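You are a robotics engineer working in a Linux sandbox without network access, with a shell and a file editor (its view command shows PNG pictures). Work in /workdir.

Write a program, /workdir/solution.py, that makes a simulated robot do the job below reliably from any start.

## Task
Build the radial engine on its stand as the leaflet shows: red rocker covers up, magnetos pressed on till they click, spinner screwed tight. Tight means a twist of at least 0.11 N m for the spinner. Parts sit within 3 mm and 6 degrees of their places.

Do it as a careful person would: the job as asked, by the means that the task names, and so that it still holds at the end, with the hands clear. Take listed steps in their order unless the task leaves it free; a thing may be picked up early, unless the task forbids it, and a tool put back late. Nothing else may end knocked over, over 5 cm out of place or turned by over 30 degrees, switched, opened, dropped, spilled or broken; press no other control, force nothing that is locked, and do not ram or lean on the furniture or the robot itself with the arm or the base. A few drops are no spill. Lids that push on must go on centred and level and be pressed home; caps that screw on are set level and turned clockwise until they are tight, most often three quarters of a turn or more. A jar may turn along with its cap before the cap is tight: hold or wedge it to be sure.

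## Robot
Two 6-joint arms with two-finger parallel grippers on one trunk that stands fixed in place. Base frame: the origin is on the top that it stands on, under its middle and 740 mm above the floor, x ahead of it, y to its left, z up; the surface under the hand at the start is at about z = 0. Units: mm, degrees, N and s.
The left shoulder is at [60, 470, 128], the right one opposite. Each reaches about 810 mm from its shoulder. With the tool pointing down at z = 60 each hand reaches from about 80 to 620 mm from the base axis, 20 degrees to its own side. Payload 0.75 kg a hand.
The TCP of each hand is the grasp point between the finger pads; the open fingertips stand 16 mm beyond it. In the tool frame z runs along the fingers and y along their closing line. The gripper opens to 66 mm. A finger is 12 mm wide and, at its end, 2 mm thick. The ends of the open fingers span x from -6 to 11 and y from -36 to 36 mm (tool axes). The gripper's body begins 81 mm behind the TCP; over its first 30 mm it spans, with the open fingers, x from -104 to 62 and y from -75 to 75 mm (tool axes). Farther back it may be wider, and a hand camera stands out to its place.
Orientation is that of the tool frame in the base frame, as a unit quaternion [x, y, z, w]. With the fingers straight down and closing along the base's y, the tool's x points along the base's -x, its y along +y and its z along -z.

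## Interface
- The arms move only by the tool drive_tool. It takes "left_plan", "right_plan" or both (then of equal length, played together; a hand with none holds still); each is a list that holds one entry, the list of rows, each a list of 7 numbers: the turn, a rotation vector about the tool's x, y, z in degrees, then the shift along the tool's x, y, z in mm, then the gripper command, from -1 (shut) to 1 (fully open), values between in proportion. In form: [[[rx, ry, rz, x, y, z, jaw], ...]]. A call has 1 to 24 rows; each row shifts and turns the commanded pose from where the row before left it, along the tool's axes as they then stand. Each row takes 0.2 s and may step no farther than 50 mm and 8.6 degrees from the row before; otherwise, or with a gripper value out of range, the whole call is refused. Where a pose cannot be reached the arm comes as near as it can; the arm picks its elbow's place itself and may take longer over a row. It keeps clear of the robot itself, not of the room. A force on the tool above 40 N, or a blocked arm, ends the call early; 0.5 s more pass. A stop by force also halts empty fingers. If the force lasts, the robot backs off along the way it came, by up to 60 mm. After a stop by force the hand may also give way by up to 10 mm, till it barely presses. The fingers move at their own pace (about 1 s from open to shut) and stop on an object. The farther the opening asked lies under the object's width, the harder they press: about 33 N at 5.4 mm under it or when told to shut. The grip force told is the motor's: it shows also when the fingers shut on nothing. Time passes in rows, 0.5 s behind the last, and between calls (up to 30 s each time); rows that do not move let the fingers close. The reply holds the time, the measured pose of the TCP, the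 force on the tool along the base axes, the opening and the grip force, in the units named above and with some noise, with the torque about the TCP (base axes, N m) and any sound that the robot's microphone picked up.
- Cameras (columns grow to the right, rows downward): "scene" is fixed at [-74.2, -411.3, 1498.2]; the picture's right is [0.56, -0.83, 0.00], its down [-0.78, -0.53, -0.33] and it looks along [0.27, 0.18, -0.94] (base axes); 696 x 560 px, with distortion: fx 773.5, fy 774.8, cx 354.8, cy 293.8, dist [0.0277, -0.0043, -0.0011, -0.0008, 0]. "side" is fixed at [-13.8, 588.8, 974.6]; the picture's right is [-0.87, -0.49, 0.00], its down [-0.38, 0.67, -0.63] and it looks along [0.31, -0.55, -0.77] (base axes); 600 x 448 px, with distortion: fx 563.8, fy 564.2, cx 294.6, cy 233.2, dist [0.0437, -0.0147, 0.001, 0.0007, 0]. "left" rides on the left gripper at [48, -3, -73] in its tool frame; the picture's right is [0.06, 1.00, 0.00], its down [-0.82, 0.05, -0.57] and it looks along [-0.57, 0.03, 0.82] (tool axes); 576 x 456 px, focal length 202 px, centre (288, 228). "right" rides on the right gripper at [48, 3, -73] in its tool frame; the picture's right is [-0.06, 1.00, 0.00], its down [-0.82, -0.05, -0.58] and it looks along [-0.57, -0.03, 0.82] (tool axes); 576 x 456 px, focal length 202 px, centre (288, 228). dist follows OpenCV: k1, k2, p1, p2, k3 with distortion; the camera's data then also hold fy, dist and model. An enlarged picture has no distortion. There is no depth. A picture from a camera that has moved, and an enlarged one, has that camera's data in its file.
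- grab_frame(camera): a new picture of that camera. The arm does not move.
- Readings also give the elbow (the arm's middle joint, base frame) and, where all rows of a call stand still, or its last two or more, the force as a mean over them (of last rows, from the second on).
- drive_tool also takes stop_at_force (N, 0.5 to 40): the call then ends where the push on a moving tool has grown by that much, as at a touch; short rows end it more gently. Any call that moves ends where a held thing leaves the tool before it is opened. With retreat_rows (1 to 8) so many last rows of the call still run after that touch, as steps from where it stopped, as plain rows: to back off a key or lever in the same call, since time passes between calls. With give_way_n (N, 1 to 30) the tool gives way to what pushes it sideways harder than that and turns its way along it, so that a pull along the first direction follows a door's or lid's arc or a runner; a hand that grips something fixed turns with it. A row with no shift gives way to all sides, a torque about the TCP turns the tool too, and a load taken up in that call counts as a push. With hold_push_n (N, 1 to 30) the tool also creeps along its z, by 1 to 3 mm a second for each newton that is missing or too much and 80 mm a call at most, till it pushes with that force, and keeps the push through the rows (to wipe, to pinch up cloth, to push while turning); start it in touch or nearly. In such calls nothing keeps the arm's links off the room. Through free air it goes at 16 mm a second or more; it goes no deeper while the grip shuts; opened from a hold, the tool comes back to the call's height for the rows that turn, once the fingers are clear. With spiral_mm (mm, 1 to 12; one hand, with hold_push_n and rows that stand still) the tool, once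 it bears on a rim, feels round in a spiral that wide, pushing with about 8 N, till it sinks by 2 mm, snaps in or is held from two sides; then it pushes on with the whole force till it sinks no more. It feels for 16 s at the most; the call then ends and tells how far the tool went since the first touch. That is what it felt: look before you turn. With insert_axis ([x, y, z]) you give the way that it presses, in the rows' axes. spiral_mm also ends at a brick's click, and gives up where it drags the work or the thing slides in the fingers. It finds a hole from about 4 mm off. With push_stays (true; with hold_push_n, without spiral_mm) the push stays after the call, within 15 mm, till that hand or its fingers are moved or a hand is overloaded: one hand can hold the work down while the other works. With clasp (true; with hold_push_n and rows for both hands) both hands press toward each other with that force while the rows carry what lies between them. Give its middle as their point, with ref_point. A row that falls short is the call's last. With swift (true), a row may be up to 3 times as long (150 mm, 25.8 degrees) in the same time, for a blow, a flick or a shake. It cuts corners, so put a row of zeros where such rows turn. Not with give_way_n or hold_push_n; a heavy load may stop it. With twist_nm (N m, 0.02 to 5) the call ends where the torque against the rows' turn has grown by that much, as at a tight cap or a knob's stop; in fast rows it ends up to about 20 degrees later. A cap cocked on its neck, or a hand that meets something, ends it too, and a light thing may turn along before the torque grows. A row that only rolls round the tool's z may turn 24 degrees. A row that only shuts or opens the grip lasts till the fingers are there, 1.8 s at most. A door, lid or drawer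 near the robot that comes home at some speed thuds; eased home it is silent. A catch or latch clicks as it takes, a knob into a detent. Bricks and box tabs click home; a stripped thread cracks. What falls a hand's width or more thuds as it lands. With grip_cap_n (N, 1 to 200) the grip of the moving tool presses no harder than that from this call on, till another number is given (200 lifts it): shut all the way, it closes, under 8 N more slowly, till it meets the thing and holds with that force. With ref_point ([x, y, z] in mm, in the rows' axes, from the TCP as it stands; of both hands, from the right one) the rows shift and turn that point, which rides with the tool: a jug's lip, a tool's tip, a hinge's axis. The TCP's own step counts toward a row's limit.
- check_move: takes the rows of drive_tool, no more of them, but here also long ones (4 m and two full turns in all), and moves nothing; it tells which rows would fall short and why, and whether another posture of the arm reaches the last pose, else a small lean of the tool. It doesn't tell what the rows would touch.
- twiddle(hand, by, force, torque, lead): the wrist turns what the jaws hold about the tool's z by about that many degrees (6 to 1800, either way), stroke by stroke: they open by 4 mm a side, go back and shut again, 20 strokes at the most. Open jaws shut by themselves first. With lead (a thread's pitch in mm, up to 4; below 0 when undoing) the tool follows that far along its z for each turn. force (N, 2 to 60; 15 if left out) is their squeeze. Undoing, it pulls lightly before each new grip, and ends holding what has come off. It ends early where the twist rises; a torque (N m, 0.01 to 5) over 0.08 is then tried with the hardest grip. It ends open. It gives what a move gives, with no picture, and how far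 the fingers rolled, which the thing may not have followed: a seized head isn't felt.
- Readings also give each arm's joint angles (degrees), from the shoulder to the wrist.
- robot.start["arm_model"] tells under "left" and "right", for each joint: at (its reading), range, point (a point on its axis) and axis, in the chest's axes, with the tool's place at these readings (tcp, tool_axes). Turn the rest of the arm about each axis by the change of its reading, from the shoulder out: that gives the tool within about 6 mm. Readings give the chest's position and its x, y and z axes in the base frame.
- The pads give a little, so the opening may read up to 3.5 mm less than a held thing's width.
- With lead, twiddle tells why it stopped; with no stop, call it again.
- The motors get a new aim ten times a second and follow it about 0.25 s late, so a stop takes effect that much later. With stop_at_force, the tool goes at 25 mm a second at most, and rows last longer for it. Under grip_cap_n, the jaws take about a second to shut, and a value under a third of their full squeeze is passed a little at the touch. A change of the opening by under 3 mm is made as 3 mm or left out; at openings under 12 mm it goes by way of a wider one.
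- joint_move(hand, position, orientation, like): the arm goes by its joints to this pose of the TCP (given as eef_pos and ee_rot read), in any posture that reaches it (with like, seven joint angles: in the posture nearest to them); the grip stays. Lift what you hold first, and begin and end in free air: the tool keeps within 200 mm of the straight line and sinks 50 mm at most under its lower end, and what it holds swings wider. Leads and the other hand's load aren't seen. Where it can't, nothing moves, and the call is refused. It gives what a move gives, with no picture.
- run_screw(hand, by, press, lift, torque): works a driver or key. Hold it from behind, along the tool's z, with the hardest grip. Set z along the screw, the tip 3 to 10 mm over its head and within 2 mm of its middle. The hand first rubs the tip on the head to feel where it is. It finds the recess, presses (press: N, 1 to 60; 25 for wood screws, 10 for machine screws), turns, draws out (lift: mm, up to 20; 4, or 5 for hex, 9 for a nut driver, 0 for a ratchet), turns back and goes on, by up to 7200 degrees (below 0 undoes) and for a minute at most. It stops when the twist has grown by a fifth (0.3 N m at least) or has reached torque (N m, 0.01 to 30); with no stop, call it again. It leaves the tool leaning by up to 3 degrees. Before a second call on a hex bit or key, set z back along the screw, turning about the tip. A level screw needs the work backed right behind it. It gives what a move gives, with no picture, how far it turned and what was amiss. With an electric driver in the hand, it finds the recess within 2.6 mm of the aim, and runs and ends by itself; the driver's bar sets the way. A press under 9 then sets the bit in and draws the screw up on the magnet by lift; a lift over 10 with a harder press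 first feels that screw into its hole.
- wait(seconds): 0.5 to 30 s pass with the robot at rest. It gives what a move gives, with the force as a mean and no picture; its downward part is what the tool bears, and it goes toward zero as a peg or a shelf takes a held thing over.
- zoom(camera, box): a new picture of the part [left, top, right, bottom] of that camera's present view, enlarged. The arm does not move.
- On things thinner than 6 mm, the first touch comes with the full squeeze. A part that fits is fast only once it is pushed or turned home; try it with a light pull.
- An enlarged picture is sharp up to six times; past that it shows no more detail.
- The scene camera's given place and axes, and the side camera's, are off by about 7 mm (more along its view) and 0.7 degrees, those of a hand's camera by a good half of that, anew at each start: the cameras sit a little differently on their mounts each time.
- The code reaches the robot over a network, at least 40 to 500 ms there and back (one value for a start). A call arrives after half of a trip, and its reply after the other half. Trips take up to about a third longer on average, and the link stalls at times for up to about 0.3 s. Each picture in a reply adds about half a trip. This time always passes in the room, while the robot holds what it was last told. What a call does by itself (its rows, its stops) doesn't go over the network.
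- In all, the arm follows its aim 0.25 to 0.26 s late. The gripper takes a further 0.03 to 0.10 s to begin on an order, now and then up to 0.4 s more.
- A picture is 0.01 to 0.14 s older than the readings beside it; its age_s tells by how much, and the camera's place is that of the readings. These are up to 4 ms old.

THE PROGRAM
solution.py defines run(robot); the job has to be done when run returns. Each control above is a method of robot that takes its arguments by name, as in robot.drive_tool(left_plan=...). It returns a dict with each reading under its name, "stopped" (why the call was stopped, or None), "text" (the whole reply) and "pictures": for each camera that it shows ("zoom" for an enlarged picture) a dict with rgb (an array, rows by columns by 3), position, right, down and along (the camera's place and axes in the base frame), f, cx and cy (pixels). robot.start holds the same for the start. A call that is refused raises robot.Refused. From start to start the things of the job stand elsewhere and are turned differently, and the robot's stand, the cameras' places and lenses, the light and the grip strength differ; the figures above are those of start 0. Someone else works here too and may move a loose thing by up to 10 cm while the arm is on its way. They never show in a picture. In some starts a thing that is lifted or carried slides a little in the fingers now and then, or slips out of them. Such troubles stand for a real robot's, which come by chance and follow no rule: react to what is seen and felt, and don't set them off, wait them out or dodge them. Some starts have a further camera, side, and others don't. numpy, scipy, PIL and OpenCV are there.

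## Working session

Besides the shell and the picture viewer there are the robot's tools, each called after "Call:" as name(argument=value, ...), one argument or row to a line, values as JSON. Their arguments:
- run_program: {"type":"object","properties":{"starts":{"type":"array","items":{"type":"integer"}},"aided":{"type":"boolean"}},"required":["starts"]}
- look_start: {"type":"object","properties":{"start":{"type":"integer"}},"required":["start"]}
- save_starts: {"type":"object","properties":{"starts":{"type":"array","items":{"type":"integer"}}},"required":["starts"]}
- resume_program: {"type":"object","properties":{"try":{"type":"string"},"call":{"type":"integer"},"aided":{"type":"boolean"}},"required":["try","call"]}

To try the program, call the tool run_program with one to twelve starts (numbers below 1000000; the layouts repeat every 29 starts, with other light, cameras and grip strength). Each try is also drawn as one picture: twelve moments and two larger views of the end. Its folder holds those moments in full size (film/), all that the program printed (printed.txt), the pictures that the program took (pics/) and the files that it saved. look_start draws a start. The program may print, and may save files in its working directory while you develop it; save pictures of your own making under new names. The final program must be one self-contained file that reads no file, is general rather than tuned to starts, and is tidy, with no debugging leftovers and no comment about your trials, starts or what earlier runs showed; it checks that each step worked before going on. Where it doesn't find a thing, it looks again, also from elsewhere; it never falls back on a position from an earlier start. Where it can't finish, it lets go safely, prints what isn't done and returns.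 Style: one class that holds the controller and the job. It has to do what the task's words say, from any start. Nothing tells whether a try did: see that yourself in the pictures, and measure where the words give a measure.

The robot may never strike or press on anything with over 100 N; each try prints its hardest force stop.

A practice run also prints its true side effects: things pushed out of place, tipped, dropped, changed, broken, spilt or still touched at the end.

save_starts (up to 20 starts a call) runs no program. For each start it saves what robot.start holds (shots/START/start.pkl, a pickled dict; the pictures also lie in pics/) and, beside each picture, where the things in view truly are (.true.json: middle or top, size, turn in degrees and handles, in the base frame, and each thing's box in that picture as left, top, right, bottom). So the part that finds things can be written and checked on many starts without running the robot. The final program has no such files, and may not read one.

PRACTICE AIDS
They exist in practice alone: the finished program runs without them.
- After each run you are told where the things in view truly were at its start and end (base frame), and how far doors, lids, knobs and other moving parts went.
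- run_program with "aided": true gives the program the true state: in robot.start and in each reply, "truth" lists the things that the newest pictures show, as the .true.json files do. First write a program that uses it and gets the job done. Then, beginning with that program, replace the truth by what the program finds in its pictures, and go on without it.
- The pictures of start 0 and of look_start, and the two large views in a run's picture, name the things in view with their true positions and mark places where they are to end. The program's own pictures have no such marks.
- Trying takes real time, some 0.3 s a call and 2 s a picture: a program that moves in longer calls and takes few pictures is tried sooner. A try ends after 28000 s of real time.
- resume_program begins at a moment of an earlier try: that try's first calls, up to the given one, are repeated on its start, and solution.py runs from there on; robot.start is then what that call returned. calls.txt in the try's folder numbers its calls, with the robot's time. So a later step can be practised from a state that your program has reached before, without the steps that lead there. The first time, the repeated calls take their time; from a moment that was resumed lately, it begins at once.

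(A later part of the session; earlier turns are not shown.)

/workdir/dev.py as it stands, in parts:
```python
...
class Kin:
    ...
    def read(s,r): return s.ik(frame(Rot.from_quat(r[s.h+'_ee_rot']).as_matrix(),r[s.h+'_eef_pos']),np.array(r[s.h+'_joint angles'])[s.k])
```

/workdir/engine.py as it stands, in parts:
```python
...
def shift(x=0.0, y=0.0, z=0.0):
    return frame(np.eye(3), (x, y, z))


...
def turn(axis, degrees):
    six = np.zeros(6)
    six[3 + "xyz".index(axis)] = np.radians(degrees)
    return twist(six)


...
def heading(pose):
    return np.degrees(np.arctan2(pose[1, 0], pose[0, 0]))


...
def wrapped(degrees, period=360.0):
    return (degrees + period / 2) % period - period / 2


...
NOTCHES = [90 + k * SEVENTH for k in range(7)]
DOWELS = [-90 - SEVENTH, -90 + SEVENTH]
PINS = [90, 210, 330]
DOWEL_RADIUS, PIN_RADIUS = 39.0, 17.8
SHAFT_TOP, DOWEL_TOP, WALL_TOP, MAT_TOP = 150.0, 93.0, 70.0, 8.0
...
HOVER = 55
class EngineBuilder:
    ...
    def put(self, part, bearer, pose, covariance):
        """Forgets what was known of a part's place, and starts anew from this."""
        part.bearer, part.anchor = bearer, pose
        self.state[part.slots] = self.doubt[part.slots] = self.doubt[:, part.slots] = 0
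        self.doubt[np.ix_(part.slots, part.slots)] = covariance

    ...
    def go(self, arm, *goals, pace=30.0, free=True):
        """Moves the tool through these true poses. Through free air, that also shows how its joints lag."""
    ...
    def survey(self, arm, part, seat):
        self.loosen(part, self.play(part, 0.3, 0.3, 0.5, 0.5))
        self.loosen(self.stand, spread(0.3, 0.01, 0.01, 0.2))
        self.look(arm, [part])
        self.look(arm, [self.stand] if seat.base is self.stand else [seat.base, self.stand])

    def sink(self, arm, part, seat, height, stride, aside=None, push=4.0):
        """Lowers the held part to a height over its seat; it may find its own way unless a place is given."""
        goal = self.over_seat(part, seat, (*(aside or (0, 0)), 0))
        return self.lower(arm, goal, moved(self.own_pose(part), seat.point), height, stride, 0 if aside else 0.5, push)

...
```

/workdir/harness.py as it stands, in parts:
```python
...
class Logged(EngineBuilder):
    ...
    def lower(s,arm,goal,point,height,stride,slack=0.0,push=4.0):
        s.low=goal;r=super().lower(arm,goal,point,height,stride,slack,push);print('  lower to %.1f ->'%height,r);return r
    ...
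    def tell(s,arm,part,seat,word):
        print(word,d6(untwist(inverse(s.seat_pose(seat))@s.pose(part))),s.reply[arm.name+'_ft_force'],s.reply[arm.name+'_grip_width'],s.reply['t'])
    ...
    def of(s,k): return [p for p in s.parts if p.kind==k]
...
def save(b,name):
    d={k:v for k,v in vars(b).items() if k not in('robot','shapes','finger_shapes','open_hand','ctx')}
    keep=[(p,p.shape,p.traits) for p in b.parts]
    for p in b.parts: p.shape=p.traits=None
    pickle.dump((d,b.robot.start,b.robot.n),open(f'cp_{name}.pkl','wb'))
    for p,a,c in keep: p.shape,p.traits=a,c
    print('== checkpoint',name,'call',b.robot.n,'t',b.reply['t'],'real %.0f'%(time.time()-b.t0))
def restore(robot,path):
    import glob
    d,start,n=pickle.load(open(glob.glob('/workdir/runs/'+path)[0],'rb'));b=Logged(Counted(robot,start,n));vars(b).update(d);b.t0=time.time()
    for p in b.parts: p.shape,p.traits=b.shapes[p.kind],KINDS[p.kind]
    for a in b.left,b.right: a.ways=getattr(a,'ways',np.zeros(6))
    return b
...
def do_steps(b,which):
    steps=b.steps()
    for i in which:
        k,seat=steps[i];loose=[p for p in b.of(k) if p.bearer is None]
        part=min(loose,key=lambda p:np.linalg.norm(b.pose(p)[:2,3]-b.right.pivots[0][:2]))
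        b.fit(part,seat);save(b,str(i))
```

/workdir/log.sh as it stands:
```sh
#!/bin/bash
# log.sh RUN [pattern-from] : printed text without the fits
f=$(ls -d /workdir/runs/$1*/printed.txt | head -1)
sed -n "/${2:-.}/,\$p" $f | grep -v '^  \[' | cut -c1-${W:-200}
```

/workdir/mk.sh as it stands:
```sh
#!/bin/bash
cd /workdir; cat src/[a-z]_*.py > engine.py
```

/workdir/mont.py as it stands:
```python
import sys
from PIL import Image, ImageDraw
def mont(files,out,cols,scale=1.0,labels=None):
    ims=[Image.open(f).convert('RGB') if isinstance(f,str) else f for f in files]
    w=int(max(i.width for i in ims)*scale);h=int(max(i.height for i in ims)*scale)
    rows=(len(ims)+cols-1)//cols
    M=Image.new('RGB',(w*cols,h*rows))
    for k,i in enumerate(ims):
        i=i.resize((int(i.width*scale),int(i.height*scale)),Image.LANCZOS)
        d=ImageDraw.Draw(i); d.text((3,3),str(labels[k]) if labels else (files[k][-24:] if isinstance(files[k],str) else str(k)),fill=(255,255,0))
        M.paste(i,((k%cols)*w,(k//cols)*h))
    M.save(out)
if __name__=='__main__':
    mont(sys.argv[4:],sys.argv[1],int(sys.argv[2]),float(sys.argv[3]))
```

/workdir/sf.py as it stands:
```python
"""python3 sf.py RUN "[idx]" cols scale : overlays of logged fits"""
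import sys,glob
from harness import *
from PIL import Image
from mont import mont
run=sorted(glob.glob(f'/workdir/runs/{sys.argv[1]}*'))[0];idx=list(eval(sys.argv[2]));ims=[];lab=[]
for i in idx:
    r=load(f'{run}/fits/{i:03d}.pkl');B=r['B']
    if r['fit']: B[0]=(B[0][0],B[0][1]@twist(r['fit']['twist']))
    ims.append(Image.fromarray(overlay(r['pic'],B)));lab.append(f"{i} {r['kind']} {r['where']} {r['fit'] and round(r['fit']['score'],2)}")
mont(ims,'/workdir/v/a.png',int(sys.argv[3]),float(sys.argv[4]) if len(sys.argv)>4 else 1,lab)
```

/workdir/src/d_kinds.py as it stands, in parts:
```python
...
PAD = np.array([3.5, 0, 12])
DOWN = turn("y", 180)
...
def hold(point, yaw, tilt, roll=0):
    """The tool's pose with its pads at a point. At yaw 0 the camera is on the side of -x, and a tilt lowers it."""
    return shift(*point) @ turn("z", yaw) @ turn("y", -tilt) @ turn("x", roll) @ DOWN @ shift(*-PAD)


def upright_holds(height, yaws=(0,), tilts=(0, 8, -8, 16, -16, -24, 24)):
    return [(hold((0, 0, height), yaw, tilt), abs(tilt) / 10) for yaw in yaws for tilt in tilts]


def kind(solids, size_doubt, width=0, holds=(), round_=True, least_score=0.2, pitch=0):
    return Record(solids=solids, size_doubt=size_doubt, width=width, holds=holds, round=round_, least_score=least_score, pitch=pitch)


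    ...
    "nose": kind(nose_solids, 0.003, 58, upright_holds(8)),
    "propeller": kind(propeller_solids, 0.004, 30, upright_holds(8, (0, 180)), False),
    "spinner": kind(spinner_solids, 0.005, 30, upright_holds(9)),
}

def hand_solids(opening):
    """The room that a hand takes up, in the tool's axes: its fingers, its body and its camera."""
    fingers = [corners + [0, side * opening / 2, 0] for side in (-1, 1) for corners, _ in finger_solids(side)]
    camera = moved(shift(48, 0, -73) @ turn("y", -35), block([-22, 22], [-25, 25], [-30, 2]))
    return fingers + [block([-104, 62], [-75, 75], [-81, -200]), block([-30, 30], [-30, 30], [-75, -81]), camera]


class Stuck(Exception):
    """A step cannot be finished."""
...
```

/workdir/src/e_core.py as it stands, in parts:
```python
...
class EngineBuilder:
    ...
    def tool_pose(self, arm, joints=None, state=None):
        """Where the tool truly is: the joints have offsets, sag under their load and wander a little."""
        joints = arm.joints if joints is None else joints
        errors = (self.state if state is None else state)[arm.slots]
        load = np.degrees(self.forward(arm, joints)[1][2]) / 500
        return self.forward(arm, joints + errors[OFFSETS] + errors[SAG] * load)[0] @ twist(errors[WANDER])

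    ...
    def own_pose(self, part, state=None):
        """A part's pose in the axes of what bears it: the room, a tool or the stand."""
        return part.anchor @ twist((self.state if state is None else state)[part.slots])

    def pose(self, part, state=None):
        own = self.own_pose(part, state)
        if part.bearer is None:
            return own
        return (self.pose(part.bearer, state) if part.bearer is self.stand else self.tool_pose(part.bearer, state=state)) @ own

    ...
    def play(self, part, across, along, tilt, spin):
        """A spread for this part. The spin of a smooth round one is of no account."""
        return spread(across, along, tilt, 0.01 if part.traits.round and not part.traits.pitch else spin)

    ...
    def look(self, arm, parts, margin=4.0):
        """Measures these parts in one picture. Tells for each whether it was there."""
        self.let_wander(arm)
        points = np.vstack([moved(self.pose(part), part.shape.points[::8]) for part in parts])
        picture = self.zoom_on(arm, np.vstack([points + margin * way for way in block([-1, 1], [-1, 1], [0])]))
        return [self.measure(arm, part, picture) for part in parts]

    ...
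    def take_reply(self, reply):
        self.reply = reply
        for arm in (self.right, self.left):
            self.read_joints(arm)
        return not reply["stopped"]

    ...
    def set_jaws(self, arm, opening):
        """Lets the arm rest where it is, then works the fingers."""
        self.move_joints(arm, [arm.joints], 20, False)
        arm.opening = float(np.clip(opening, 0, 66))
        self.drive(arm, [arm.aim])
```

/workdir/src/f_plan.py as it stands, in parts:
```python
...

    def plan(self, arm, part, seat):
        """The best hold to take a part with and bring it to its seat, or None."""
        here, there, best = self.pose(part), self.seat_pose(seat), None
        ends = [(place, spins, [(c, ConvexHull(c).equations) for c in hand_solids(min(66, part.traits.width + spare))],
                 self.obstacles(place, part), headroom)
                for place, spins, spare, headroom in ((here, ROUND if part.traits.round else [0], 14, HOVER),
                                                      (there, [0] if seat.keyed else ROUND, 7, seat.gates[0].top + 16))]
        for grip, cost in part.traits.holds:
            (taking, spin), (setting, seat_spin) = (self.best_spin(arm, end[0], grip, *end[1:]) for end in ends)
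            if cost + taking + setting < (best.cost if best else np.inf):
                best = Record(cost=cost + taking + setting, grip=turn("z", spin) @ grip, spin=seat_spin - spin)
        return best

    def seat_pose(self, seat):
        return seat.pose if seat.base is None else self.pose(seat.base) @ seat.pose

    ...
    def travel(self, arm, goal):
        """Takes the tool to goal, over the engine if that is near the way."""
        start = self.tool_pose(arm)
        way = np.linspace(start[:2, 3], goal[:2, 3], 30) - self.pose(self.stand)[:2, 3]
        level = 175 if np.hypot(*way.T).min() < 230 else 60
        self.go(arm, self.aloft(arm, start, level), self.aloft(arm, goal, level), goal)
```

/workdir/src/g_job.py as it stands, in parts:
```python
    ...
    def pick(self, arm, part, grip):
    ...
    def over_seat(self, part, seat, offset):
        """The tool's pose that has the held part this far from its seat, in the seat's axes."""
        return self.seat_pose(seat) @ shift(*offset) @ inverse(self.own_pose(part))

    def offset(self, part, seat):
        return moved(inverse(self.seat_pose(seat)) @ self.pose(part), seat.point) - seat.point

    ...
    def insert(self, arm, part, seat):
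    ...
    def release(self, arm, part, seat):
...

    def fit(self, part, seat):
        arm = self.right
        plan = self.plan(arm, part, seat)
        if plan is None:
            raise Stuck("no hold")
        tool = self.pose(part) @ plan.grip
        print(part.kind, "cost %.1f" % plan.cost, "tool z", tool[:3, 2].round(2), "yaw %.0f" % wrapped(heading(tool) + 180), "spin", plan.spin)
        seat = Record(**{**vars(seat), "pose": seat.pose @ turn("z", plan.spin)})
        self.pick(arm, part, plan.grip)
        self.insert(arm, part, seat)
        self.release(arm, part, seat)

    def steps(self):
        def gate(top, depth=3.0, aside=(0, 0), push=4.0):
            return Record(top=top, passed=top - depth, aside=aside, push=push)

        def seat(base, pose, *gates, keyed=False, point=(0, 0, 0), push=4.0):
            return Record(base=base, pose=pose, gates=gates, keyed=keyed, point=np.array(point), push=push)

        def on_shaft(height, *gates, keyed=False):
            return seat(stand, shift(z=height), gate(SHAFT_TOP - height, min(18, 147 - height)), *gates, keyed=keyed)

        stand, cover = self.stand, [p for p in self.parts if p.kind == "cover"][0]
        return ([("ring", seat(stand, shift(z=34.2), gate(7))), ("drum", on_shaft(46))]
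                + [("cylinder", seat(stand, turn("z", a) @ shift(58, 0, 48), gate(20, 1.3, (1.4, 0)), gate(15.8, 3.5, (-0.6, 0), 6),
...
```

View /workdir/runs/019_start24/film.png

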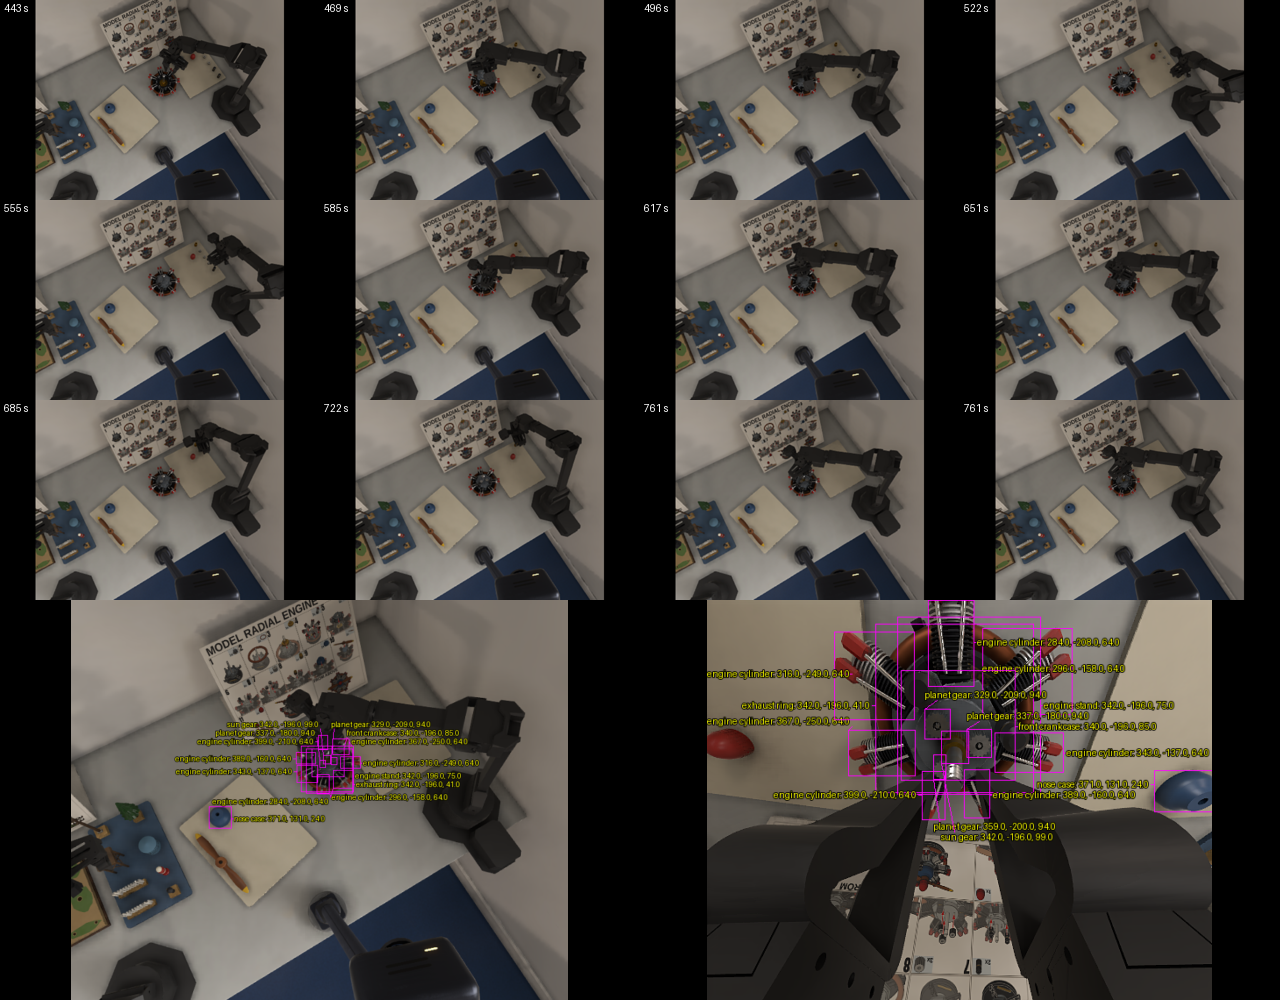

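```bash
cd /workdir && ls v pics | head -40; ls runs/003_start0/pics runs/004_start0/pics | head -60
```

```text
pics:

v:
a.png
b.png
c.png
runs/003_start0/pics:
000_left.json
000_left.png
000_right.json
000_right.png
000_scene.json
000_scene.png
000_side.json
000_side.png
001_zoom.json
001_zoom.png
002_zoom.json
002_zoom.png
003_zoom.json
003_zoom.png
004_zoom.json
004_zoom.png
005_zoom.json
005_zoom.png
006_zoom.json
006_zoom.png
007_zoom.json
007_zoom.png
008_zoom.json
008_zoom.png
009_zoom.json
009_zoom.png
010_zoom.json
010_zoom.png
011_zoom.json
011_zoom.png
012_zoom.json
012_zoom.png
013_zoom.json
013_zoom.png
014_zoom.json
014_zoom.png
015_zoom.json
015_zoom.png
016_zoom.json
016_zoom.png
017_zoom.json
017_zoom.png
018_zoom.json
018_zoom.png

runs/004_start0/pics:
000_left.json
000_left.png
000_right.json
000_right.png
000_scene.json
000_scene.png
000_side.json
000_side.png
067_right.json
067_right.png
```

```bash
cd /workdir && python3 - <<'EOF'
p='src/f_plan.py';s=open(p).read()
s=s.replace('''    def plan(self, arm, part, seat):
        """The best hold to take a part with and bring it to its seat, or None."""
        here, there, best = self.pose(part), self.seat_pose(seat), None
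''','''    def plan(self, arm, part, here, seat):
        """The best hold to take a part with from here and bring it to a seat, or None."""
        there, best = self.seat_pose(seat), None
''')
s=s.replace('''best = Record(cost=cost + taking + setting, grip=turn("z", spin) @ grip, spin=seat_spin - spin)''',
'''best = Record(cost=cost + taking + setting, grip=turn("z", spin) @ grip,
                              seat=Record(**{**vars(seat), "pose": seat.pose @ turn("z", seat_spin - spin)}))''')
open(p,'w').write(s)
p='src/d_kinds.py';s=open(p).read()
s=s.replace('''def hand_solids(''','''def gate(top, depth=3.0, aside=(0, 0), push=4.0):
    """A narrow place on the way down to a seat: it begins at the height top, and is passed best with this offset."""
    return Record(top=top, passed=top - depth, aside=aside, push=push)


def seat_on(base, pose, *gates, keyed=False, point=(0, 0, 0), push=4.0):
    """Where a part belongs, in the axes of base. Unless keyed, it may lie turned; its point is what must be in line."""
    return Record(base=base, pose=pose, gates=gates, keyed=keyed, point=np.array(point), push=push)


def hand_solids(''')
s=s.replace('upright_holds(8, (0, 180)), False)','upright_holds(8, (0, 180)), False)')
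open(p,'w').write(s)
p='src/g_job.py';s=open(p).read()
a=s.index('    def fit(')
s=s[:a]+'''    def set_down(self, arm, part, seat):
        self.travel(arm, self.over_seat(part, seat, (0, 0, 20)))
        self.look(arm, [part])
        self.lower(arm, self.over_seat(part, seat, (0, 0, 0)), self.own_pose(part)[:3, 3], -8, 3, push=3)
        self.set_jaws(arm, part.traits.width + 14)
        pose, arm.held = self.pose(part), None
        self.put(part, None, shift(*pose[:2, 3], seat.pose[2, 3]) @ turn("z", heading(pose)), self.play(part, 3, 0.3, 0.2, 3))
        self.go(arm, shift(z=HOVER) @ self.tool_pose(arm), pace=12, free=False)
        self.look(arm, [part], 12)

    def park(self, arm):
        self.travel(arm, shift(290, -420 * arm.side, 260) @ DOWN)

    def pass_on(self, part, seat):
        """The left hand lays a part where the right one can take it."""
        shoulders = np.array([self.left.pivots[0], self.right.pivots[0]])[:, :2]
        for spot in sorted(self.vacant, key=lambda spot: np.linalg.norm(shoulders - spot[:2, 3], axis=1).max()):
            plan = self.plan(self.left, part, self.pose(part), seat_on(None, spot, gate(10)))
            if plan and self.plan(self.right, part, plan.seat.pose, seat):
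                self.park(self.right)
                self.pick(self.left, part, plan.grip)
                self.set_down(self.left, part, plan.seat)
                self.park(self.left)
                return
        raise Stuck("no place to pass it on")

    def fit(self, part, seat):
        arm = self.right
        plan = self.plan(arm, part, self.pose(part), seat)
        if plan is None:
            self.pass_on(part, seat)
            plan = self.plan(arm, part, self.pose(part), seat)
        tool = self.pose(part) @ plan.grip
        print(part.kind, "cost %.1f" % plan.cost, "tool z", tool[:3, 2].round(2), "yaw %.0f" % wrapped(heading(tool) + 180))
        self.pick(arm, part, plan.grip)
        self.insert(arm, part, plan.seat)
        self.release(arm, part, plan.seat)

    def steps(self):
        def on_shaft(height, *gates, keyed=False):
            return seat_on(stand, shift(z=height), gate(SHAFT_TOP - height, min(18, 147 - height)), *gates, keyed=keyed)

        stand, cover = self.stand, [p for p in self.parts if p.kind == "cover"][0]
        return ([("ring", seat_on(stand, shift(z=34.2), gate(7))), ("drum", on_shaft(46))]
                + [("cylinder", seat_on(stand, turn("z", a) @ shift(58, 0, 48), gate(20, 1.3, (1.4, 0)), gate(15.8, 3.5, (-0.6, 0), 6),
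                                     keyed=True, point=(-22, 0, 6))) for a in NOTCHES]
                + [("cover", on_shaft(69.3, gate(15, aside=None), keyed=True))]
                + [("magneto", seat_on(stand, turn("z", a) @ shift(DOWEL_RADIUS, 0, 81), gate(12), push=14)) for a in DOWELS]
                + [("planet", seat_on(cover, turn("z", a) @ shift(PIN_RADIUS, 0, 19), gate(12))) for a in PINS]
                + [("sun", on_shaft(88, gate(12, aside=None))), ("nose", on_shaft(88)),
                   ("propeller", on_shaft(120)), ("spinner", seat_on(stand, shift(z=136), gate(14)))])
'''
open(p,'w').write(s)
EOF
./mk.sh; cat > solution.py <<'EOF'
import sys; sys.path.insert(0,'/workdir')
from harness import *
from PIL import Image
def run(robot):
    b=restore(robot,'019*/cp_15.pkl')
    b.vacant=[shift(x,y,8) for x,y in ((190,-12),(168,80),(255,4),(232,95),(319,20),(296,111),(383,36))]
    b.park(b.right)
    Image.fromarray(b.robot.zoom(camera='scene',box=[220,40,420,200])['pictures']['zoom']['rgb']).save('leaf.png')
    do_steps(b,range(16,18))
EOF
```

```text
(no output)
```

Call:
resume_program(
  try="019_start24",
  call=583,
  aided=true,
)

```text
start 24: the program ran to its end; ended at 1043 s after 173 calls; force stops 0; side effects: none; picture: runs/020_start24/film.png
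truly, at the start (base frame, mm): engine stand middle [341.0, -196.0, 75.0], turned -104.0 degrees; exhaust ring middle [282.0, -373.0, 15.0], turned -90.0 degrees; cam drum middle [282.0, -373.0, 20.0], turned -90.0 degrees; engine cylinder middle [190.0, -12.0, 24.0], turned -76.0 degrees; engine cylinder middle [168.0, 80.0, 24.0], turned -76.0 degrees; engine cylinder middle [255.0, 4.0, 24.0], turned -76.0 degrees; engine cylinder middle [232.0, 95.0, 24.0], turned -76.0 degrees; engine cylinder middle [319.0, 20.0, 24.0], turned -76.0 degrees; engine cylinder middle [296.0, 111.0, 24.0], turned -76.0 degrees; engine cylinder middle [383.0, 36.0, 24.0], turned -76.0 degrees; front crankcase middle [432.0, -351.0, 23.0], turned -90.0 degrees; planet gear middle [329.0, -501.0, 14.0], turned -90.0 degrees; planet gear middle [377.0, -501.0, 14.0], turned -90.0 degrees; planet gear middle [425.0, -501.0, 14.0], turned -90.0 degrees; sun gear middle [473.0, -500.0, 19.0], turned -90.0 degrees; nose case middle [371.0, 131.0, 24.0], turned -76.0 degrees
truly, at the end (base frame, mm): engine stand middle [342.0, -196.0, 75.0], turned -104.0 degrees; exhaust ring middle [342.0, -196.0, 41.0], turned 90.0 degrees; cam drum middle [342.0, -196.0, 58.0], turned -21.0 degrees; engine cylinder middle [399.0, -210.0, 64.0], turned -14.0 degrees; engine cylinder middle [296.0, -158.0, 64.0], turned 140.0 degrees; engine cylinder middle [389.0, -160.0, 64.0], turned 38.0 degrees; engine cylinder middle [284.0, -208.0, 64.0], turned -168.0 degrees; engine cylinder middle [343.0, -137.0, 64.0], turned 89.0 degrees; engine cylinder middle [367.0, -250.0, 64.0], turned -65.0 degrees; engine cylinder middle [316.0, -249.0, 64.0], turned -117.0 degrees; front crankcase middle [340.0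, -195.0, 85.0], turned -104.0 degrees; planet gear middle [359.0, -200.0, 94.0], turned -124.0 degrees; planet gear middle [337.0, -179.0, 94.0], turned 22.0 degrees; nose case middle [342.0, -196.0, 104.0], turned 0.0 degrees; propeller middle [342.0, -196.0, 128.0], turned -73.0 degrees; magneto middle [326.0, -160.0, 98.0], turned -155.0 degrees
.01 -0.17  1.06] sd [6.  6.  0.5 0.3 0.3 6. ] 0.3s
   s -2.2 | -1.21 -1.24   41.5 |  0.18 -0.13 -0.33 | F [-5.2, -4.8, -2.4] w 28.9
   s -2.2 | -1.22 -1.02   39.7 | -0.03  0.16 -0.33 | F [-3.9, -3.1, 2.1] w 28.9
   s -2.2 |  0.58 -0.47   38.1 |  0.08 -0.07  0.09 | F [-1.8, -1.6, 2.4] w 28.9
   s -2.2 |  0.28  0.24   36.5 |  0.08 -0.07  0.25 | F [1.3, -0.1, 3.1] w 28.9
   s -2.2 | -0.02  0.03   34.7 |  0.08 -0.07  0.34 | F [0.4, 0.8, 4.2] w 28.9
   s -2.2 | -0.12 -0.07   32.5 |  0.08 -0.07  0.34 | F [0.4, 1.1, 4.8] w 28.9
   s -2.2 |  0.57  0.63   30.7 |  0.08 -0.07  0.35 | F [1.5, 0.2, 4.7] w 28.9
   s -2.2 |  0.47  0.74   29.6 |  0.08 -0.07  0.35 | F [1.5, 1.5, 8.5] w 28.9
   s -2.2 | -0.30 -0.14   27.3 |  0.17 -0.14  0.42 | F [1.2, 2.0, 4.6] w 28.9
   s -2.2 | -0.33 -0.35   23.0 | -0.13  0.23  0.35 | F [-2.3, -2.4, 1.3] w 28.9
   s -2.2 |  0.27  0.30   20.5 | -0.29  0.20  0.35 | F [2.4, 2.2, 3.7] w 28.9
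   s -2.2 |  0.16  0.28   18.0 | -0.07 -0.09  0.35 | F [9.5, 8.2, 2.4] w 28.9
   s -2.2 |  0.13  0.12   16.5 |  0.04 -0.32  0.36 | F [8.5, 9.6, 2.1] w 28.9
   s -2.2 |  0.15 -0.79   15.0 |  0.08 -0.07  0.10 | F [0.0, 0.3, 4.0] w 28.9
   s -2.2 | -0.16  0.22   13.5 |  0.09 -0.07  0.10 | F [0.7, 0.5, 5.3] w 28.9
   s -1.5 | -0.63 -0.10   11.0 |  0.02 -0.16  0.36 | F [1.6, 1.8, 5.4] w 28.9
  lower to 12.0 -> True
   s -7.0 | -0.33 -0.30    5.4 |  0.02 -0.16  0.36 | F [0.7, 1.8, 4.3] w 28.9
   s -1.5 | -0.44 -0.15    4.2 |  0.18 -0.14  0.36 | F [1.2, 0.8, 4.5] w 28.9
  lower to 4.0 -> True
   s -2.5 | -0.54 -0.36    0.1 | -0.08  0.48  0.20 | F [-0.7, -1.7, 3.0] w 28.9
  lower to 0.0 -> True
renew: aim-q before [-0.09 -1.72 -0.68 -0.02  0.08 -0.13] after [-0.05 -1.51 -0.6  -0.06  0.   -0.08] moved [ 0.1  -0.1   1.92] lag [-0.05 -0.98 -0.27 -0.04 -0.01  0.06  0.21  0.74  0.33  0.13  0.11  0.2 ] 0.8999999999998636 chest axes: [[1.0, 0.0, 0.0], [0.0, 1.0, 0.0], [0.0, 0.0, 1.0]]
  [302] t=1041.6 stand  score 0.21 n324 tw [ 0.16  0.02 -0.04  0.01 -0.04  0.14] sd [0.6 0.6 0.4 0.1 0.1 0.3] 0.3s
  [303] t=1041.6 stand  score 0.21 n323 tw [ 0.14 -0.01 -0.   -0.   -0.03  0.22] sd [6.  6.  0.5 0.3 0.3 6. ] 0.3s
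  [304] t=1041.6 propeller fitted score 0.43 n467 tw [-0.08 -0.3  -0.5  -0.01  0.13  0.13] sd [0.6 0.5 1.1 1.  1.  2. ] 0.1s
  [305] t=1041.6 propeller fitted score 0.43 n467 tw [-0.08 -0.3  -0.5  -0.02  0.14  0.11] sd [2.1 2.1 4.1 5.1 5.1 5.4] 0.2s
left [-0.04 -0.27 -0.41 -0.02  0.13  0.13] [5.2, 6.3, -2.2] 37.0 1041.6
== checkpoint 17 call 756 t 1041.6 real 494
```

```bash
cd /workdir; W=230 ./log.sh 020 | grep -v '^   s' | grep -v 'True$' | grep -v ^renew; ./log.sh 020 '^nose' | sed -n 8,40p; grep '^  \[' runs/020*/printed.txt | cut -c1-60 | awk 'NR%2==1' | tr '\n' ';' | sed 's/  */ /g' | cut -c1-2500
```

```text
at part [-0.43 -0.13  0.66]
width 56.2 28.8
in hand [ 0.2   0.35 -0.86 -0.1  -0.04  0.2 ]
  lower to -8.0 -> False
nose cost 1.9 tool z [-0.  0. -1.] yaw -90
at part [-1.17  0.03  0.16]
width 56.2 28.7
in hand [-0.21 -1.07  0.76 -0.19  0.28 -0.09]
  lower to 4.0 -> False
   TEXT ['right_mean force: [-1.72, -2.16, 8.67]', 'the right tool went since the first touch: [-0.1, -0.1, -13.3]', 'stopped in row 3 (right hand): it sank and bears again, or is held from two sides; the commanded pose is now the
felt [ 0.48  0.24 24.78 -0.32 -0.02 -0.25] [3.3, 2.8, 5.1] 56.2 849.6
  lower to 4.0 -> False
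   TEXT ['right_mean force: [-1.83, -1.48, 12.06]', 'the right tool went since the first touch: [0.0, 0.0, -0.1]']
felt [ 0.74  0.43 24.8   0.16 -0.5  -0.09] [0.2, 1.4, 18.6] 56.2 868.7
  lower to 4.0 -> False
   TEXT ['right_mean force: [-3.12, -2.14, 12.56]', 'the right tool went since the first touch: [0.1, 0.0, -0.1]']
felt [ 0.77  0.56 24.46 -0.05  0.6  -0.68] [0.7, 2.5, 15.8] 56.2 887.9
  lower to 4.0 -> False
  lower to 4.0 -> False
   TEXT ['right_mean force: [3.19, -1.34, 9.39]', 'the right tool went since the first touch: [-1.2, -0.4, -13.4]']
felt [-0.09 -0.58 11.37 -0.09 -1.15 -3.04] [3.3, -0.6, 9.2] 56.2 931.3
left [ 0.12  0.06 -0.83 -0.18 -0.05 -0.  ] [3.1, 2.4, -5.2] 65.1 938.9
== checkpoint 16 call 684 t 938.9 real 390
at part [-0.47 -0.76 -0.21]
width 28.9 29.3
in hand [ 0.66  0.1  -0.08  0.16  0.09 -0.43]
  lower to -8.0 -> False
propeller cost 1.7 tool z [-0. -0. -1.] yaw -89
at part [ 0.6  -0.16  0.93]
width 28.9 29.3
in hand [ 0.86  0.01 -0.23  0.12 -0.04  0.1 ]
left [-0.04 -0.27 -0.41 -0.02  0.13  0.13] [5.2, 6.3, -2.2] 37.0 1041.6
== checkpoint 17 call 756 t 1041.6 real 494
width 56.2 28.7
in hand [-0.21 -1.07  0.76 -0.19  0.28 -0.09]
   s -2.2 | -0.10 -0.92   71.9 |  0.04 -0.14 -0.27 | F [0.8, 1.1, 3.6] w 56.2
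   s -2.2 |  0.14 -0.49   70.1 |  0.13 -0.08  0.14 | F [1.0, 0.6, 4.0] w 56.2
   s -2.2 |  0.14 -0.49   67.3 |  0.13 -0.08  0.15 | F [0.6, 1.0, 3.7] w 56.2
   s -2.2 |  0.32 -0.47   63.6 | -0.09  0.19  0.47 | F [-2.4, -2.8, 0.2] w 56.2
   s -2.2 | -0.34  0.15   62.2 | -0.33  0.15 -0.10 | F [1.6, 1.2, 4.4] w 56.2
   s -2.2 |  0.42  0.25   58.7 | -0.03 -0.05 -0.01 | F [2.4, 2.1, 3.9] w 56.2
   s -2.2 | -0.14 -0.20   56.4 | -0.17  0.13 -0.01 | F [2.1, 2.6, 4.0] w 56.2
   s -2.2 |  0.02 -0.15   55.0 | -0.03 -0.05 -0.01 | F [2.4, 2.5, 3.8] w 56.2
   s -2.2 |  0.00 -0.23   53.3 |  0.06  0.02 -0.10 | F [1.5, 2.0, 4.3] w 56.2
   s -2.2 | -0.65 -0.03   50.5 |  0.05 -0.14 -0.09 | F [1.7, 2.3, 4.4] w 56.2
   s -2.2 | -0.16  0.58   49.0 |  0.05 -0.14 -0.09 | F [-0.3, 0.1, 3.6] w 56.2
   s -2.2 | -0.47 -0.06   46.3 | -0.02 -0.05 -0.41 | F [1.0, 1.8, 3.7] w 56.2
   s -2.2 | -0.20 -0.11   45.2 |  0.12 -0.23 -0.41 | F [1.3, 1.0, 4.7] w 56.2
   s -1.5 |  0.27 -0.04   43.1 |  0.05 -0.14 -0.41 | F [0.4, 1.1, 3.7] w 56.2
  lower to 44.0 -> True
   s -7.0 |  0.43  0.39   38.3 |  0.17  0.25 -0.41 | F [-1.9, -2.2, 6.5] w 56.2
   s -7.0 |  0.70  0.48   38.2 |  0.65 -0.54 -0.25 | F [-2.9, -2.6, 18.2] w 56.2
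  lower to 4.0 -> False
   TEXT ['right_mean force: [-1.72, -2.16, 8.67]', 'the right tool went since the first touch: [-0.1, -0.1, -13.3]', 'stopped in row 3 (right hand): it sank and bears again, or is held from two sides;
felt [ 0.48  0.24 24.78 -0.32 -0.02 -0.25] [3.3, 2.8, 5.1] 56.2 849.6
  lower to 44.0 -> True
   s -7.0 |  0.73  0.56   24.9 |  0.34 -0.67 -0.25 | F [0.1, 0.1, 19.8] w 56.2
  lower to 4.0 -> False
   TEXT ['right_mean force: [-1.83, -1.48, 12.06]', 'the right tool went since the first touch: [0.0, 0.0, -0.1]']
felt [ 0.74  0.43 24.8   0.16 -0.5  -0.09] [0.2, 1.4, 18.6] 56.2 868.7
  lower to 44.0 -> True
   s -7.0 |  1.12  0.95   24.6 |  0.88 -0.67  0.15 | F [-3.1, -3.4, 33.2] w 56.2
  lower to 4.0 -> False
   TEXT ['right_mean force: [-3.12, -2.14, 12.56]', 'the right tool went since the first touch: [0.1, 0.0, -0.1]']
felt [ 0.77  0.56 24.46 -0.05  0.6  -0.68] [0.7, 2.5, 15.8] 56.2 887.9
  lower to 44.0 -> True
 [246] t=772.4 nose score 0.64 n483 tw [ 4.93 3.08 -1.21 ; [248] t=774.6 nose score 0.59 n532 tw [ 0.35 0.16 0.4 ; [250] t=784.2 nose held score 0.57 n514 tw [-0.29 -0.01 -0; [252] t=789.0 nose held score 0.55 n515 tw [ 0.01 0.04 -0; [254] t=801.4 nose score 0.60 n484 tw [-0.91 0.72 -1.75 ; [256] t=812.8 nose score 0.62 n494 tw [ 7.84 -0.85 -1.77 ; [258] t=814.7 nose score 0.61 n554 tw [-0.35 -0.28 -0.41 ; [260] t=824.4 nose held score 0.58 n515 tw [ 1.27 -0.18 -0; [262] t=829.7 nose held score 0.49 n506 tw [ 0.11 0.02 0; [264] t=829.7 stand score 0.30 n301 tw [-0.51 0.15 -0.24; [266] t=849.6 nose held score 0.45 n488 tw [ 0.03 0.01 0; [268] t=868.7 nose held score 0.45 n488 tw [ 0.01 0. 0; [270] t=887.9 nose held score 0.45 n478 tw [-0.07 -0.18 0; [272] t=896.1 nose held score 0.49 n515 tw [ 0.07 -0.22 0; [274] t=896.1 stand score 0.30 n278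 tw [-0.55 0.37 0.13; [276] t=931.3 nose held score 0.41 n435 tw [ 0.03 -0.04 0; [278] t=938.9 stand score 0.25 n354 tw [ 0.5 -0.51 -0.61; [280] t=938.9 nose fitted score 0.40 n415 tw [ 0.12 0.03 ; [282] t=955.8 propeller score 0.55 n442 tw [-0.53 8. -; [284] t=957.8 propeller score 0.56 n498 tw [-0.12 0. ; [286] t=966.6 propeller held score 0.52 n496 tw [ 0.03 0.; [288] t=970.9 propeller held score 0.51 n496 tw [-0.02 0.; [290] t=982.2 propeller score 0.54 n458 tw [-0.43 0.1 ; [292] t=994.2 propeller score 0.55 n468 tw [ 0.02 -0.63 -; [294] t=996.1 propeller score 0.55 n494 tw [-0.28 0.05 -; [296] t=1006.8 propeller held score 0.55 n483 tw [-0.59 1; [298] t=1016.3 propeller held score 0.47 n482 tw [-0.09 0; [300] t=1016.3 stand score 0.20 n222 tw [-0.18 0.53 -0.4; [302] t=1041.6 stand score 0.21 n324 tw [ 0.16 0.02 -0.0; [304] t=1041.6 propeller fitted score 0.43 n467 tw [-0.08 ;
```

View /workdir/runs/020_start24/leaf.png

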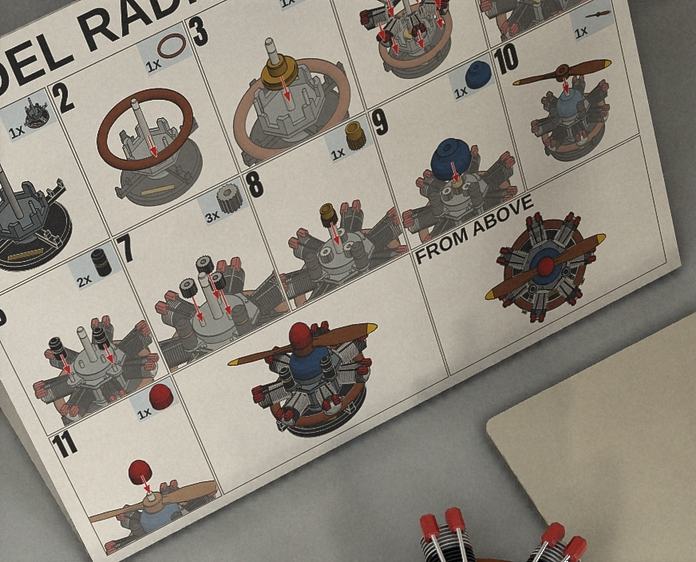

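```bash
cd /workdir && python3 - <<'EOF'
p='src/d_kinds.py';s=open(p).read()
s=s.replace('''"spinner": kind(spinner_solids, 0.005, 30, upright_holds(9)),''','''"spinner": kind(spinner_solids, 0.005, 30, [(hold((-PAD[0], 0, 8), 0, 0), 0)]),''')
open(p,'w').write(s)
EOF
./mk.sh; cat > solution.py <<'EOF'
import sys; sys.path.insert(0,'/workdir')
from harness import *
from PIL import Image
def run(robot):
    b=restore(robot,'020*/cp_17.pkl');arm=b.right
    k,seat=b.steps()[18];part=b.of(k)[0]
    plan=b.plan(arm,part,b.pose(part),seat);seat=plan.seat;print(plan.grip.round(2))
    b.pick(arm,part,plan.grip);print(b.own_pose(part).round(2))
    b.travel(arm,b.over_seat(part,seat,(0,0,34)));b.go(arm,b.over_seat(part,seat,(0,0,26)),pace=5)
    b.survey(arm,part,seat);b.look(arm,b.of('propeller'))
    b.sink(arm,part,seat,-2,2,(0,0),3);b.tell(arm,part,seat,'on');save(b,'on')
    for i in range(3):
        q=arm.joints
        b.take_reply(b.robot.twiddle(hand='right',by=360,lead=2,torque=0.16));print(arm.joints-q,b.reply['right_wrist_torque'],b.reply.keys());b.tell(arm,part,seat,'tw')
        b.look(arm,[part]);b.tell(arm,part,seat,'seen')
        if b.reply['stopped']: break
EOF
```

```text
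(no output)
```

Call:
resume_program(
  try="020_start24",
  call=756,
  aided=true,
)

```text
start 24: the program ran to its end; ended at 1250 s after 39 calls; force stops 0; side effects: none; picture: runs/021_start24/film.png
truly, at the start (base frame, mm): engine stand middle [341.0, -196.0, 75.0], turned -104.0 degrees; exhaust ring middle [282.0, -373.0, 15.0], turned -90.0 degrees; cam drum middle [282.0, -373.0, 20.0], turned -90.0 degrees; engine cylinder middle [190.0, -12.0, 24.0], turned -76.0 degrees; engine cylinder middle [168.0, 80.0, 24.0], turned -76.0 degrees; engine cylinder middle [255.0, 4.0, 24.0], turned -76.0 degrees; engine cylinder middle [232.0, 95.0, 24.0], turned -76.0 degrees; engine cylinder middle [319.0, 20.0, 24.0], turned -76.0 degrees; engine cylinder middle [296.0, 111.0, 24.0], turned -76.0 degrees; engine cylinder middle [383.0, 36.0, 24.0], turned -76.0 degrees; front crankcase middle [432.0, -351.0, 23.0], turned -90.0 degrees; planet gear middle [329.0, -501.0, 14.0], turned -90.0 degrees; planet gear middle [377.0, -501.0, 14.0], turned -90.0 degrees; planet gear middle [425.0, -501.0, 14.0], turned -90.0 degrees; sun gear middle [473.0, -500.0, 19.0], turned -90.0 degrees; nose case middle [371.0, 131.0, 24.0], turned -76.0 degrees
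truly, at the end (base frame, mm): engine stand middle [342.0, -196.0, 75.0], turned -104.0 degrees; exhaust ring middle [342.0, -196.0, 41.0], turned 90.0 degrees; engine cylinder middle [399.0, -210.0, 64.0], turned -14.0 degrees; engine cylinder middle [296.0, -158.0, 64.0], turned 140.0 degrees; engine cylinder middle [389.0, -159.0, 64.0], turned 38.0 degrees; engine cylinder middle [284.0, -208.0, 64.0], turned -168.0 degrees; engine cylinder middle [343.0, -137.0, 64.0], turned 89.0 degrees; engine cylinder middle [367.0, -250.0, 64.0], turned -65.0 degrees; engine cylinder middle [316.0, -249.0, 64.0], turned -117.0 degrees; front crankcase middle [340.0, -195.0, 85.0], turned -104.0 degrees; planet gear middle [359.0, -200.0, 94.0], turned -124.0 degrees; planet gear middle [337.0, -179.0, 94.0], turned 21.0 degrees; planet gear middle [329.0, -208.0, 94.0], turned -117.0 degrees; sun gear middle [342.0, -195.0, 99.0], turned -146.0 degrees; nose case middle [342.0, -195.0, 104.0], turned -1.0 degrees; propeller middle [342.0, -196.0, 128.0], turned -125.0 degrees
ht_joint angles', 'right_elbow', 'chest position', 'chest axes', 'fingers rolled', 'strokes', 'truth', 'pictures'])
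tw [   2.78    0.19   -3.32    7.65   -1.21 -178.29] [-2.6, -3.3, 1.3] 65.9 1128.5
  [318] t=1128.5 spinner held score 0.19 n166 tw [ 0.27 -0.15  0.54 -0.07 -0.07  0.  ] sd [0.3 0.1 0.5 0.2 0.3 0.1] 0.1s
  [319] t=1128.5 spinner held score 0.39 n229 tw [ 2.17  0.21  6.66 -0.55 -1.9   0.  ] sd [2.  2.  4.  5.  5.  0.1] 0.1s
seen [   0.03   -0.05    2.64    4.75   -0.33 -178.42] [-2.6, -3.3, 1.3] 65.9 1128.5
   TEXT ['right_mean force: [4.01, 3.74, 1.95]', 'fingers rolled: 300.0', 'strokes: 4']
[ -0.85   0.47   1.39   1.23  -1.56 117.39] [-0.19, 0.23, -0.01] dict_keys(['stopped', 'text', 't', 'left_eef_pos', 'left_ee_rot', 'left_ft_force', 'left_mean force', 'left_wrist_torque', 'left_grip_width', 'left_finger_force', 'left_joint angles', 'left_elbow', 'right_eef_pos', 'right_ee_rot', 'right_ft_force', 'right_mean force', 'right_wrist_torque', 'right_grip_width', 'right_finger_force', 'right_joint angles', 'right_elbow', 'chest position', 'chest axes', 'fingers rolled', 'strokes', 'truth', 'pictures'])
tw [ 0.23 -1.12 -7.78 -1.82 -0.97 62.97] [3.8, 2.9, 0.9] 65.9 1191.0
  [320] t=1191.0 spinner held score 0.17 n176 tw [ 0.43  0.19  0.76  0.02 -0.01 -0.  ] sd [0.3 0.1 0.5 0.2 0.4 0.1] 0.1s
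  [321] t=1191.0 spinner held score 0.46 n215 tw [ 0.3   0.53 10.13  2.24  4.65  0.01] sd [2.  2.  4.  5.  5.  0.1] 0.2s
seen [-0.43 -0.48  2.26 -2.36  4.42 62.89] [3.8, 2.9, 0.9] 65.9 1191.0
   TEXT ['right_mean force: [-1.9, -1.68, 0.5]', 'fingers rolled: 360.0', 'strokes: 3']
[ 0.21 -0.18  0.47 -0.16 -0.71  2.46] [0.1, -0.28, 0.03] dict_keys(['stopped', 'text', 't', 'left_eef_pos', 'left_ee_rot', 'left_ft_force', 'left_mean force', 'left_wrist_torque', 'left_grip_width', 'left_finger_force', 'left_joint angles', 'left_elbow', 'right_eef_pos', 'right_ee_rot', 'right_ft_force', 'right_mean force', 'right_wrist_torque', 'right_grip_width', 'right_finger_force', 'right_joint angles', 'right_elbow', 'chest position', 'chest axes', 'fingers rolled', 'strokes', 'truth', 'pictures'])
tw [-0.64  0.46  1.21 -2.39  3.97 60.69] [-1.4, -2.4, -0.3] 65.9 1249.5
  [322] t=1249.5 spinner held score 0.48 n241 tw [-0.58 -0.85  0.05  0.15 -0.05  0.03] sd [0.3 0.1 0.5 0.2 0.4 0.1] 0.1s
  [323] t=1249.5 spinner held score 0.48 n244 tw [-0.6  -0.87 -0.49  0.39 -1.71  0.01] sd [2.  2.  4.  5.  5.  0.1] 0.1s
seen [-0.39  0.02  1.29 -2.29  3.99 60.71] [-1.4, -2.4, -0.3] 65.9 1249.5
```

```bash
cd /workdir && W=170 ./log.sh 021 | head -50; cat runs/021*/calls.txt | tail -12 | cut -c1-200; ls runs/021*; python3 sf.py 021 "[308,310,316,319,321,323]" 3 .75
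```

```text
[[ 1. -0. -0.  0.]
 [-0. -1.  0. -0.]
 [-0.  0. -1. 20.]
 [ 0.  0.  0.  1.]]
   s -6.0 |  1.56  0.18   15.6 | -0.28  0.03  0.04 | F [1.8, 1.2, 5.2] w 44.0
   s -6.0 |  0.18 -1.00    9.6 |  0.11  0.27 -0.28 | F [1.6, 0.0, 4.3] w 44.0
   s -6.0 |  0.39 -0.41    3.5 | -0.12  0.19 -0.28 | F [1.1, 0.6, 4.2] w 44.0
   s -3.5 |  0.06 -0.60    0.5 | -0.12 -0.13 -0.27 | F [1.3, -0.2, 4.5] w 44.0
   s -1.5 |  0.26 -0.30   -0.7 | -0.12 -0.13 -0.27 | F [1.8, 0.1, 4.5] w 44.0
  lower to 0.0 -> True
at part [-0.26  0.3   0.69]
width 28.9 28.8
in hand [ 1.95  0.03 -0.93 -0.06 -2.66 -0.11]
[[ 1.   -0.    0.05 -1.9 ]
 [-0.   -1.    0.    0.03]
 [ 0.05 -0.   -1.   18.98]
 [ 0.    0.    0.    1.  ]]
   s -2.0 |  0.68 -0.50   28.2 |  0.30 -0.42  0.10 | F [0.7, 1.2, 4.0] w 28.9
   s -2.0 |  0.47 -0.61   26.4 |  0.30 -0.42  0.10 | F [0.5, 1.0, 4.6] w 28.9
   s -2.0 | -0.24  0.72   22.9 |  0.03 -0.11 -0.01 | F [-2.2, -1.8, 0.6] w 28.9
   s -2.0 | -0.21 -0.20   21.8 | -0.00  0.12 -0.13 | F [1.0, 1.6, 4.6] w 28.9
   s -2.0 |  0.83 -0.32   20.8 | -0.09 -0.01 -0.35 | F [0.6, 1.1, 5.5] w 28.9
   s -2.0 | -0.01 -0.44   17.7 | -0.12  0.10 -0.13 | F [1.6, 0.7, 3.9] w 28.9
   s -2.0 | -0.69  0.51   16.8 |  0.02  0.01 -0.01 | F [1.0, 1.4, 4.8] w 28.9
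   s -2.0 | -0.69  0.61   15.5 |  0.02  0.01 -0.12 | F [0.8, 1.2, 4.5] w 28.9
   s -2.0 |  0.01  0.41   14.0 |  0.02  0.01 -0.24 | F [0.5, 1.7, 9.8] w 28.9
   s -2.0 |  0.21  0.01   10.3 |  0.02  0.01 -0.23 | F [0.2, 1.0, 5.4] w 28.9
   s -2.0 |  0.11  0.01    8.6 |  0.02  0.01 -0.23 | F [1.3, 1.6, 3.9] w 28.9
   s -2.0 | -0.09 -0.70    6.4 |  0.02  0.01 -0.34 | F [1.8, 2.7, 4.4] w 28.9
   s -2.0 | -0.00 -0.16    4.9 |  0.14  0.03 -0.34 | F [0.0, -0.5, 6.9] w 28.9
   s -2.0 |  0.00 -0.17    4.8 |  0.13  0.02 -0.12 | F [3.0, 2.7, 14.4] w 28.9
   s -2.0 |  0.07 -0.12    4.8 |  0.27 -0.19  0.00 | F [1.5, 0.8, 16.1] w 28.9
  lower to -2.0 -> False
on [ 0.04 -0.15  4.79  0.21 -0.26  0.  ] [1.5, 0.8, 16.1] 28.9 1082.6
== checkpoint on call 789 t 1082.6 real 42
   TEXT ['right_mean force: [-3.67, -3.92, 0.14]', 'fingers rolled: 360.0', 'strokes: 3']
[  0.52   0.9    0.41  -0.79  -0.21 179.21] [0.01, -0.11, 0.03] dict_keys(['stopped', 'text', 't', 'left_eef_pos', 'left_ee_rot', 'left_ft_force', 'left_mean force', 'lef
tw [   2.78    0.19   -3.32    7.65   -1.21 -178.29] [-2.6, -3.3, 1.3] 65.9 1128.5
seen [   0.03   -0.05    2.64    4.75   -0.33 -178.42] [-2.6, -3.3, 1.3] 65.9 1128.5
   TEXT ['right_mean force: [4.01, 3.74, 1.95]', 'fingers rolled: 300.0', 'strokes: 4']
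[ -0.85   0.47   1.39   1.23  -1.56 117.39] [-0.19, 0.23, -0.01] dict_keys(['stopped', 'text', 't', 'left_eef_pos', 'left_ee_rot', 'left_ft_force', 'left_mean force', 'le
tw [ 0.23 -1.12 -7.78 -1.82 -0.97 62.97] [3.8, 2.9, 0.9] 65.9 1191.0
seen [-0.43 -0.48  2.26 -2.36  4.42 62.89] [3.8, 2.9, 0.9] 65.9 1191.0
   TEXT ['right_mean force: [-1.9, -1.68, 0.5]', 'fingers rolled: 360.0', 'strokes: 3']
[ 0.21 -0.18  0.47 -0.16 -0.71  2.46] [0.1, -0.28, 0.03] dict_keys(['stopped', 'text', 't', 'left_eef_pos', 'left_ee_rot', 'left_ft_force', 'left_mean force', 'left_wrist
tw [-0.64  0.46  1.21 -2.39  3.97 60.69] [-1.4, -2.4, -0.3] 65.9 1249.5
seen [-0.39  0.02  1.29 -2.29  3.99 60.71] [-1.4, -2.4, -0.3] 65.9 1249.5
784 1077.9 s drive_tool
785 1078.9 s drive_tool
786 1079.9 s drive_tool
787 1080.8 s drive_tool
788 1081.7 s drive_tool
789 1082.6 s drive_tool
790 1128.5 s twiddle
791 1128.7 s zoom
792 1191.0 s twiddle
793 1191.2 s zoom
794 1249.5 s twiddle
795 1249.7 s zoom
calls.txt
cp_on.pkl
film
film.png
fits
moves.pkl
pics
printed.txt
solution.py
```

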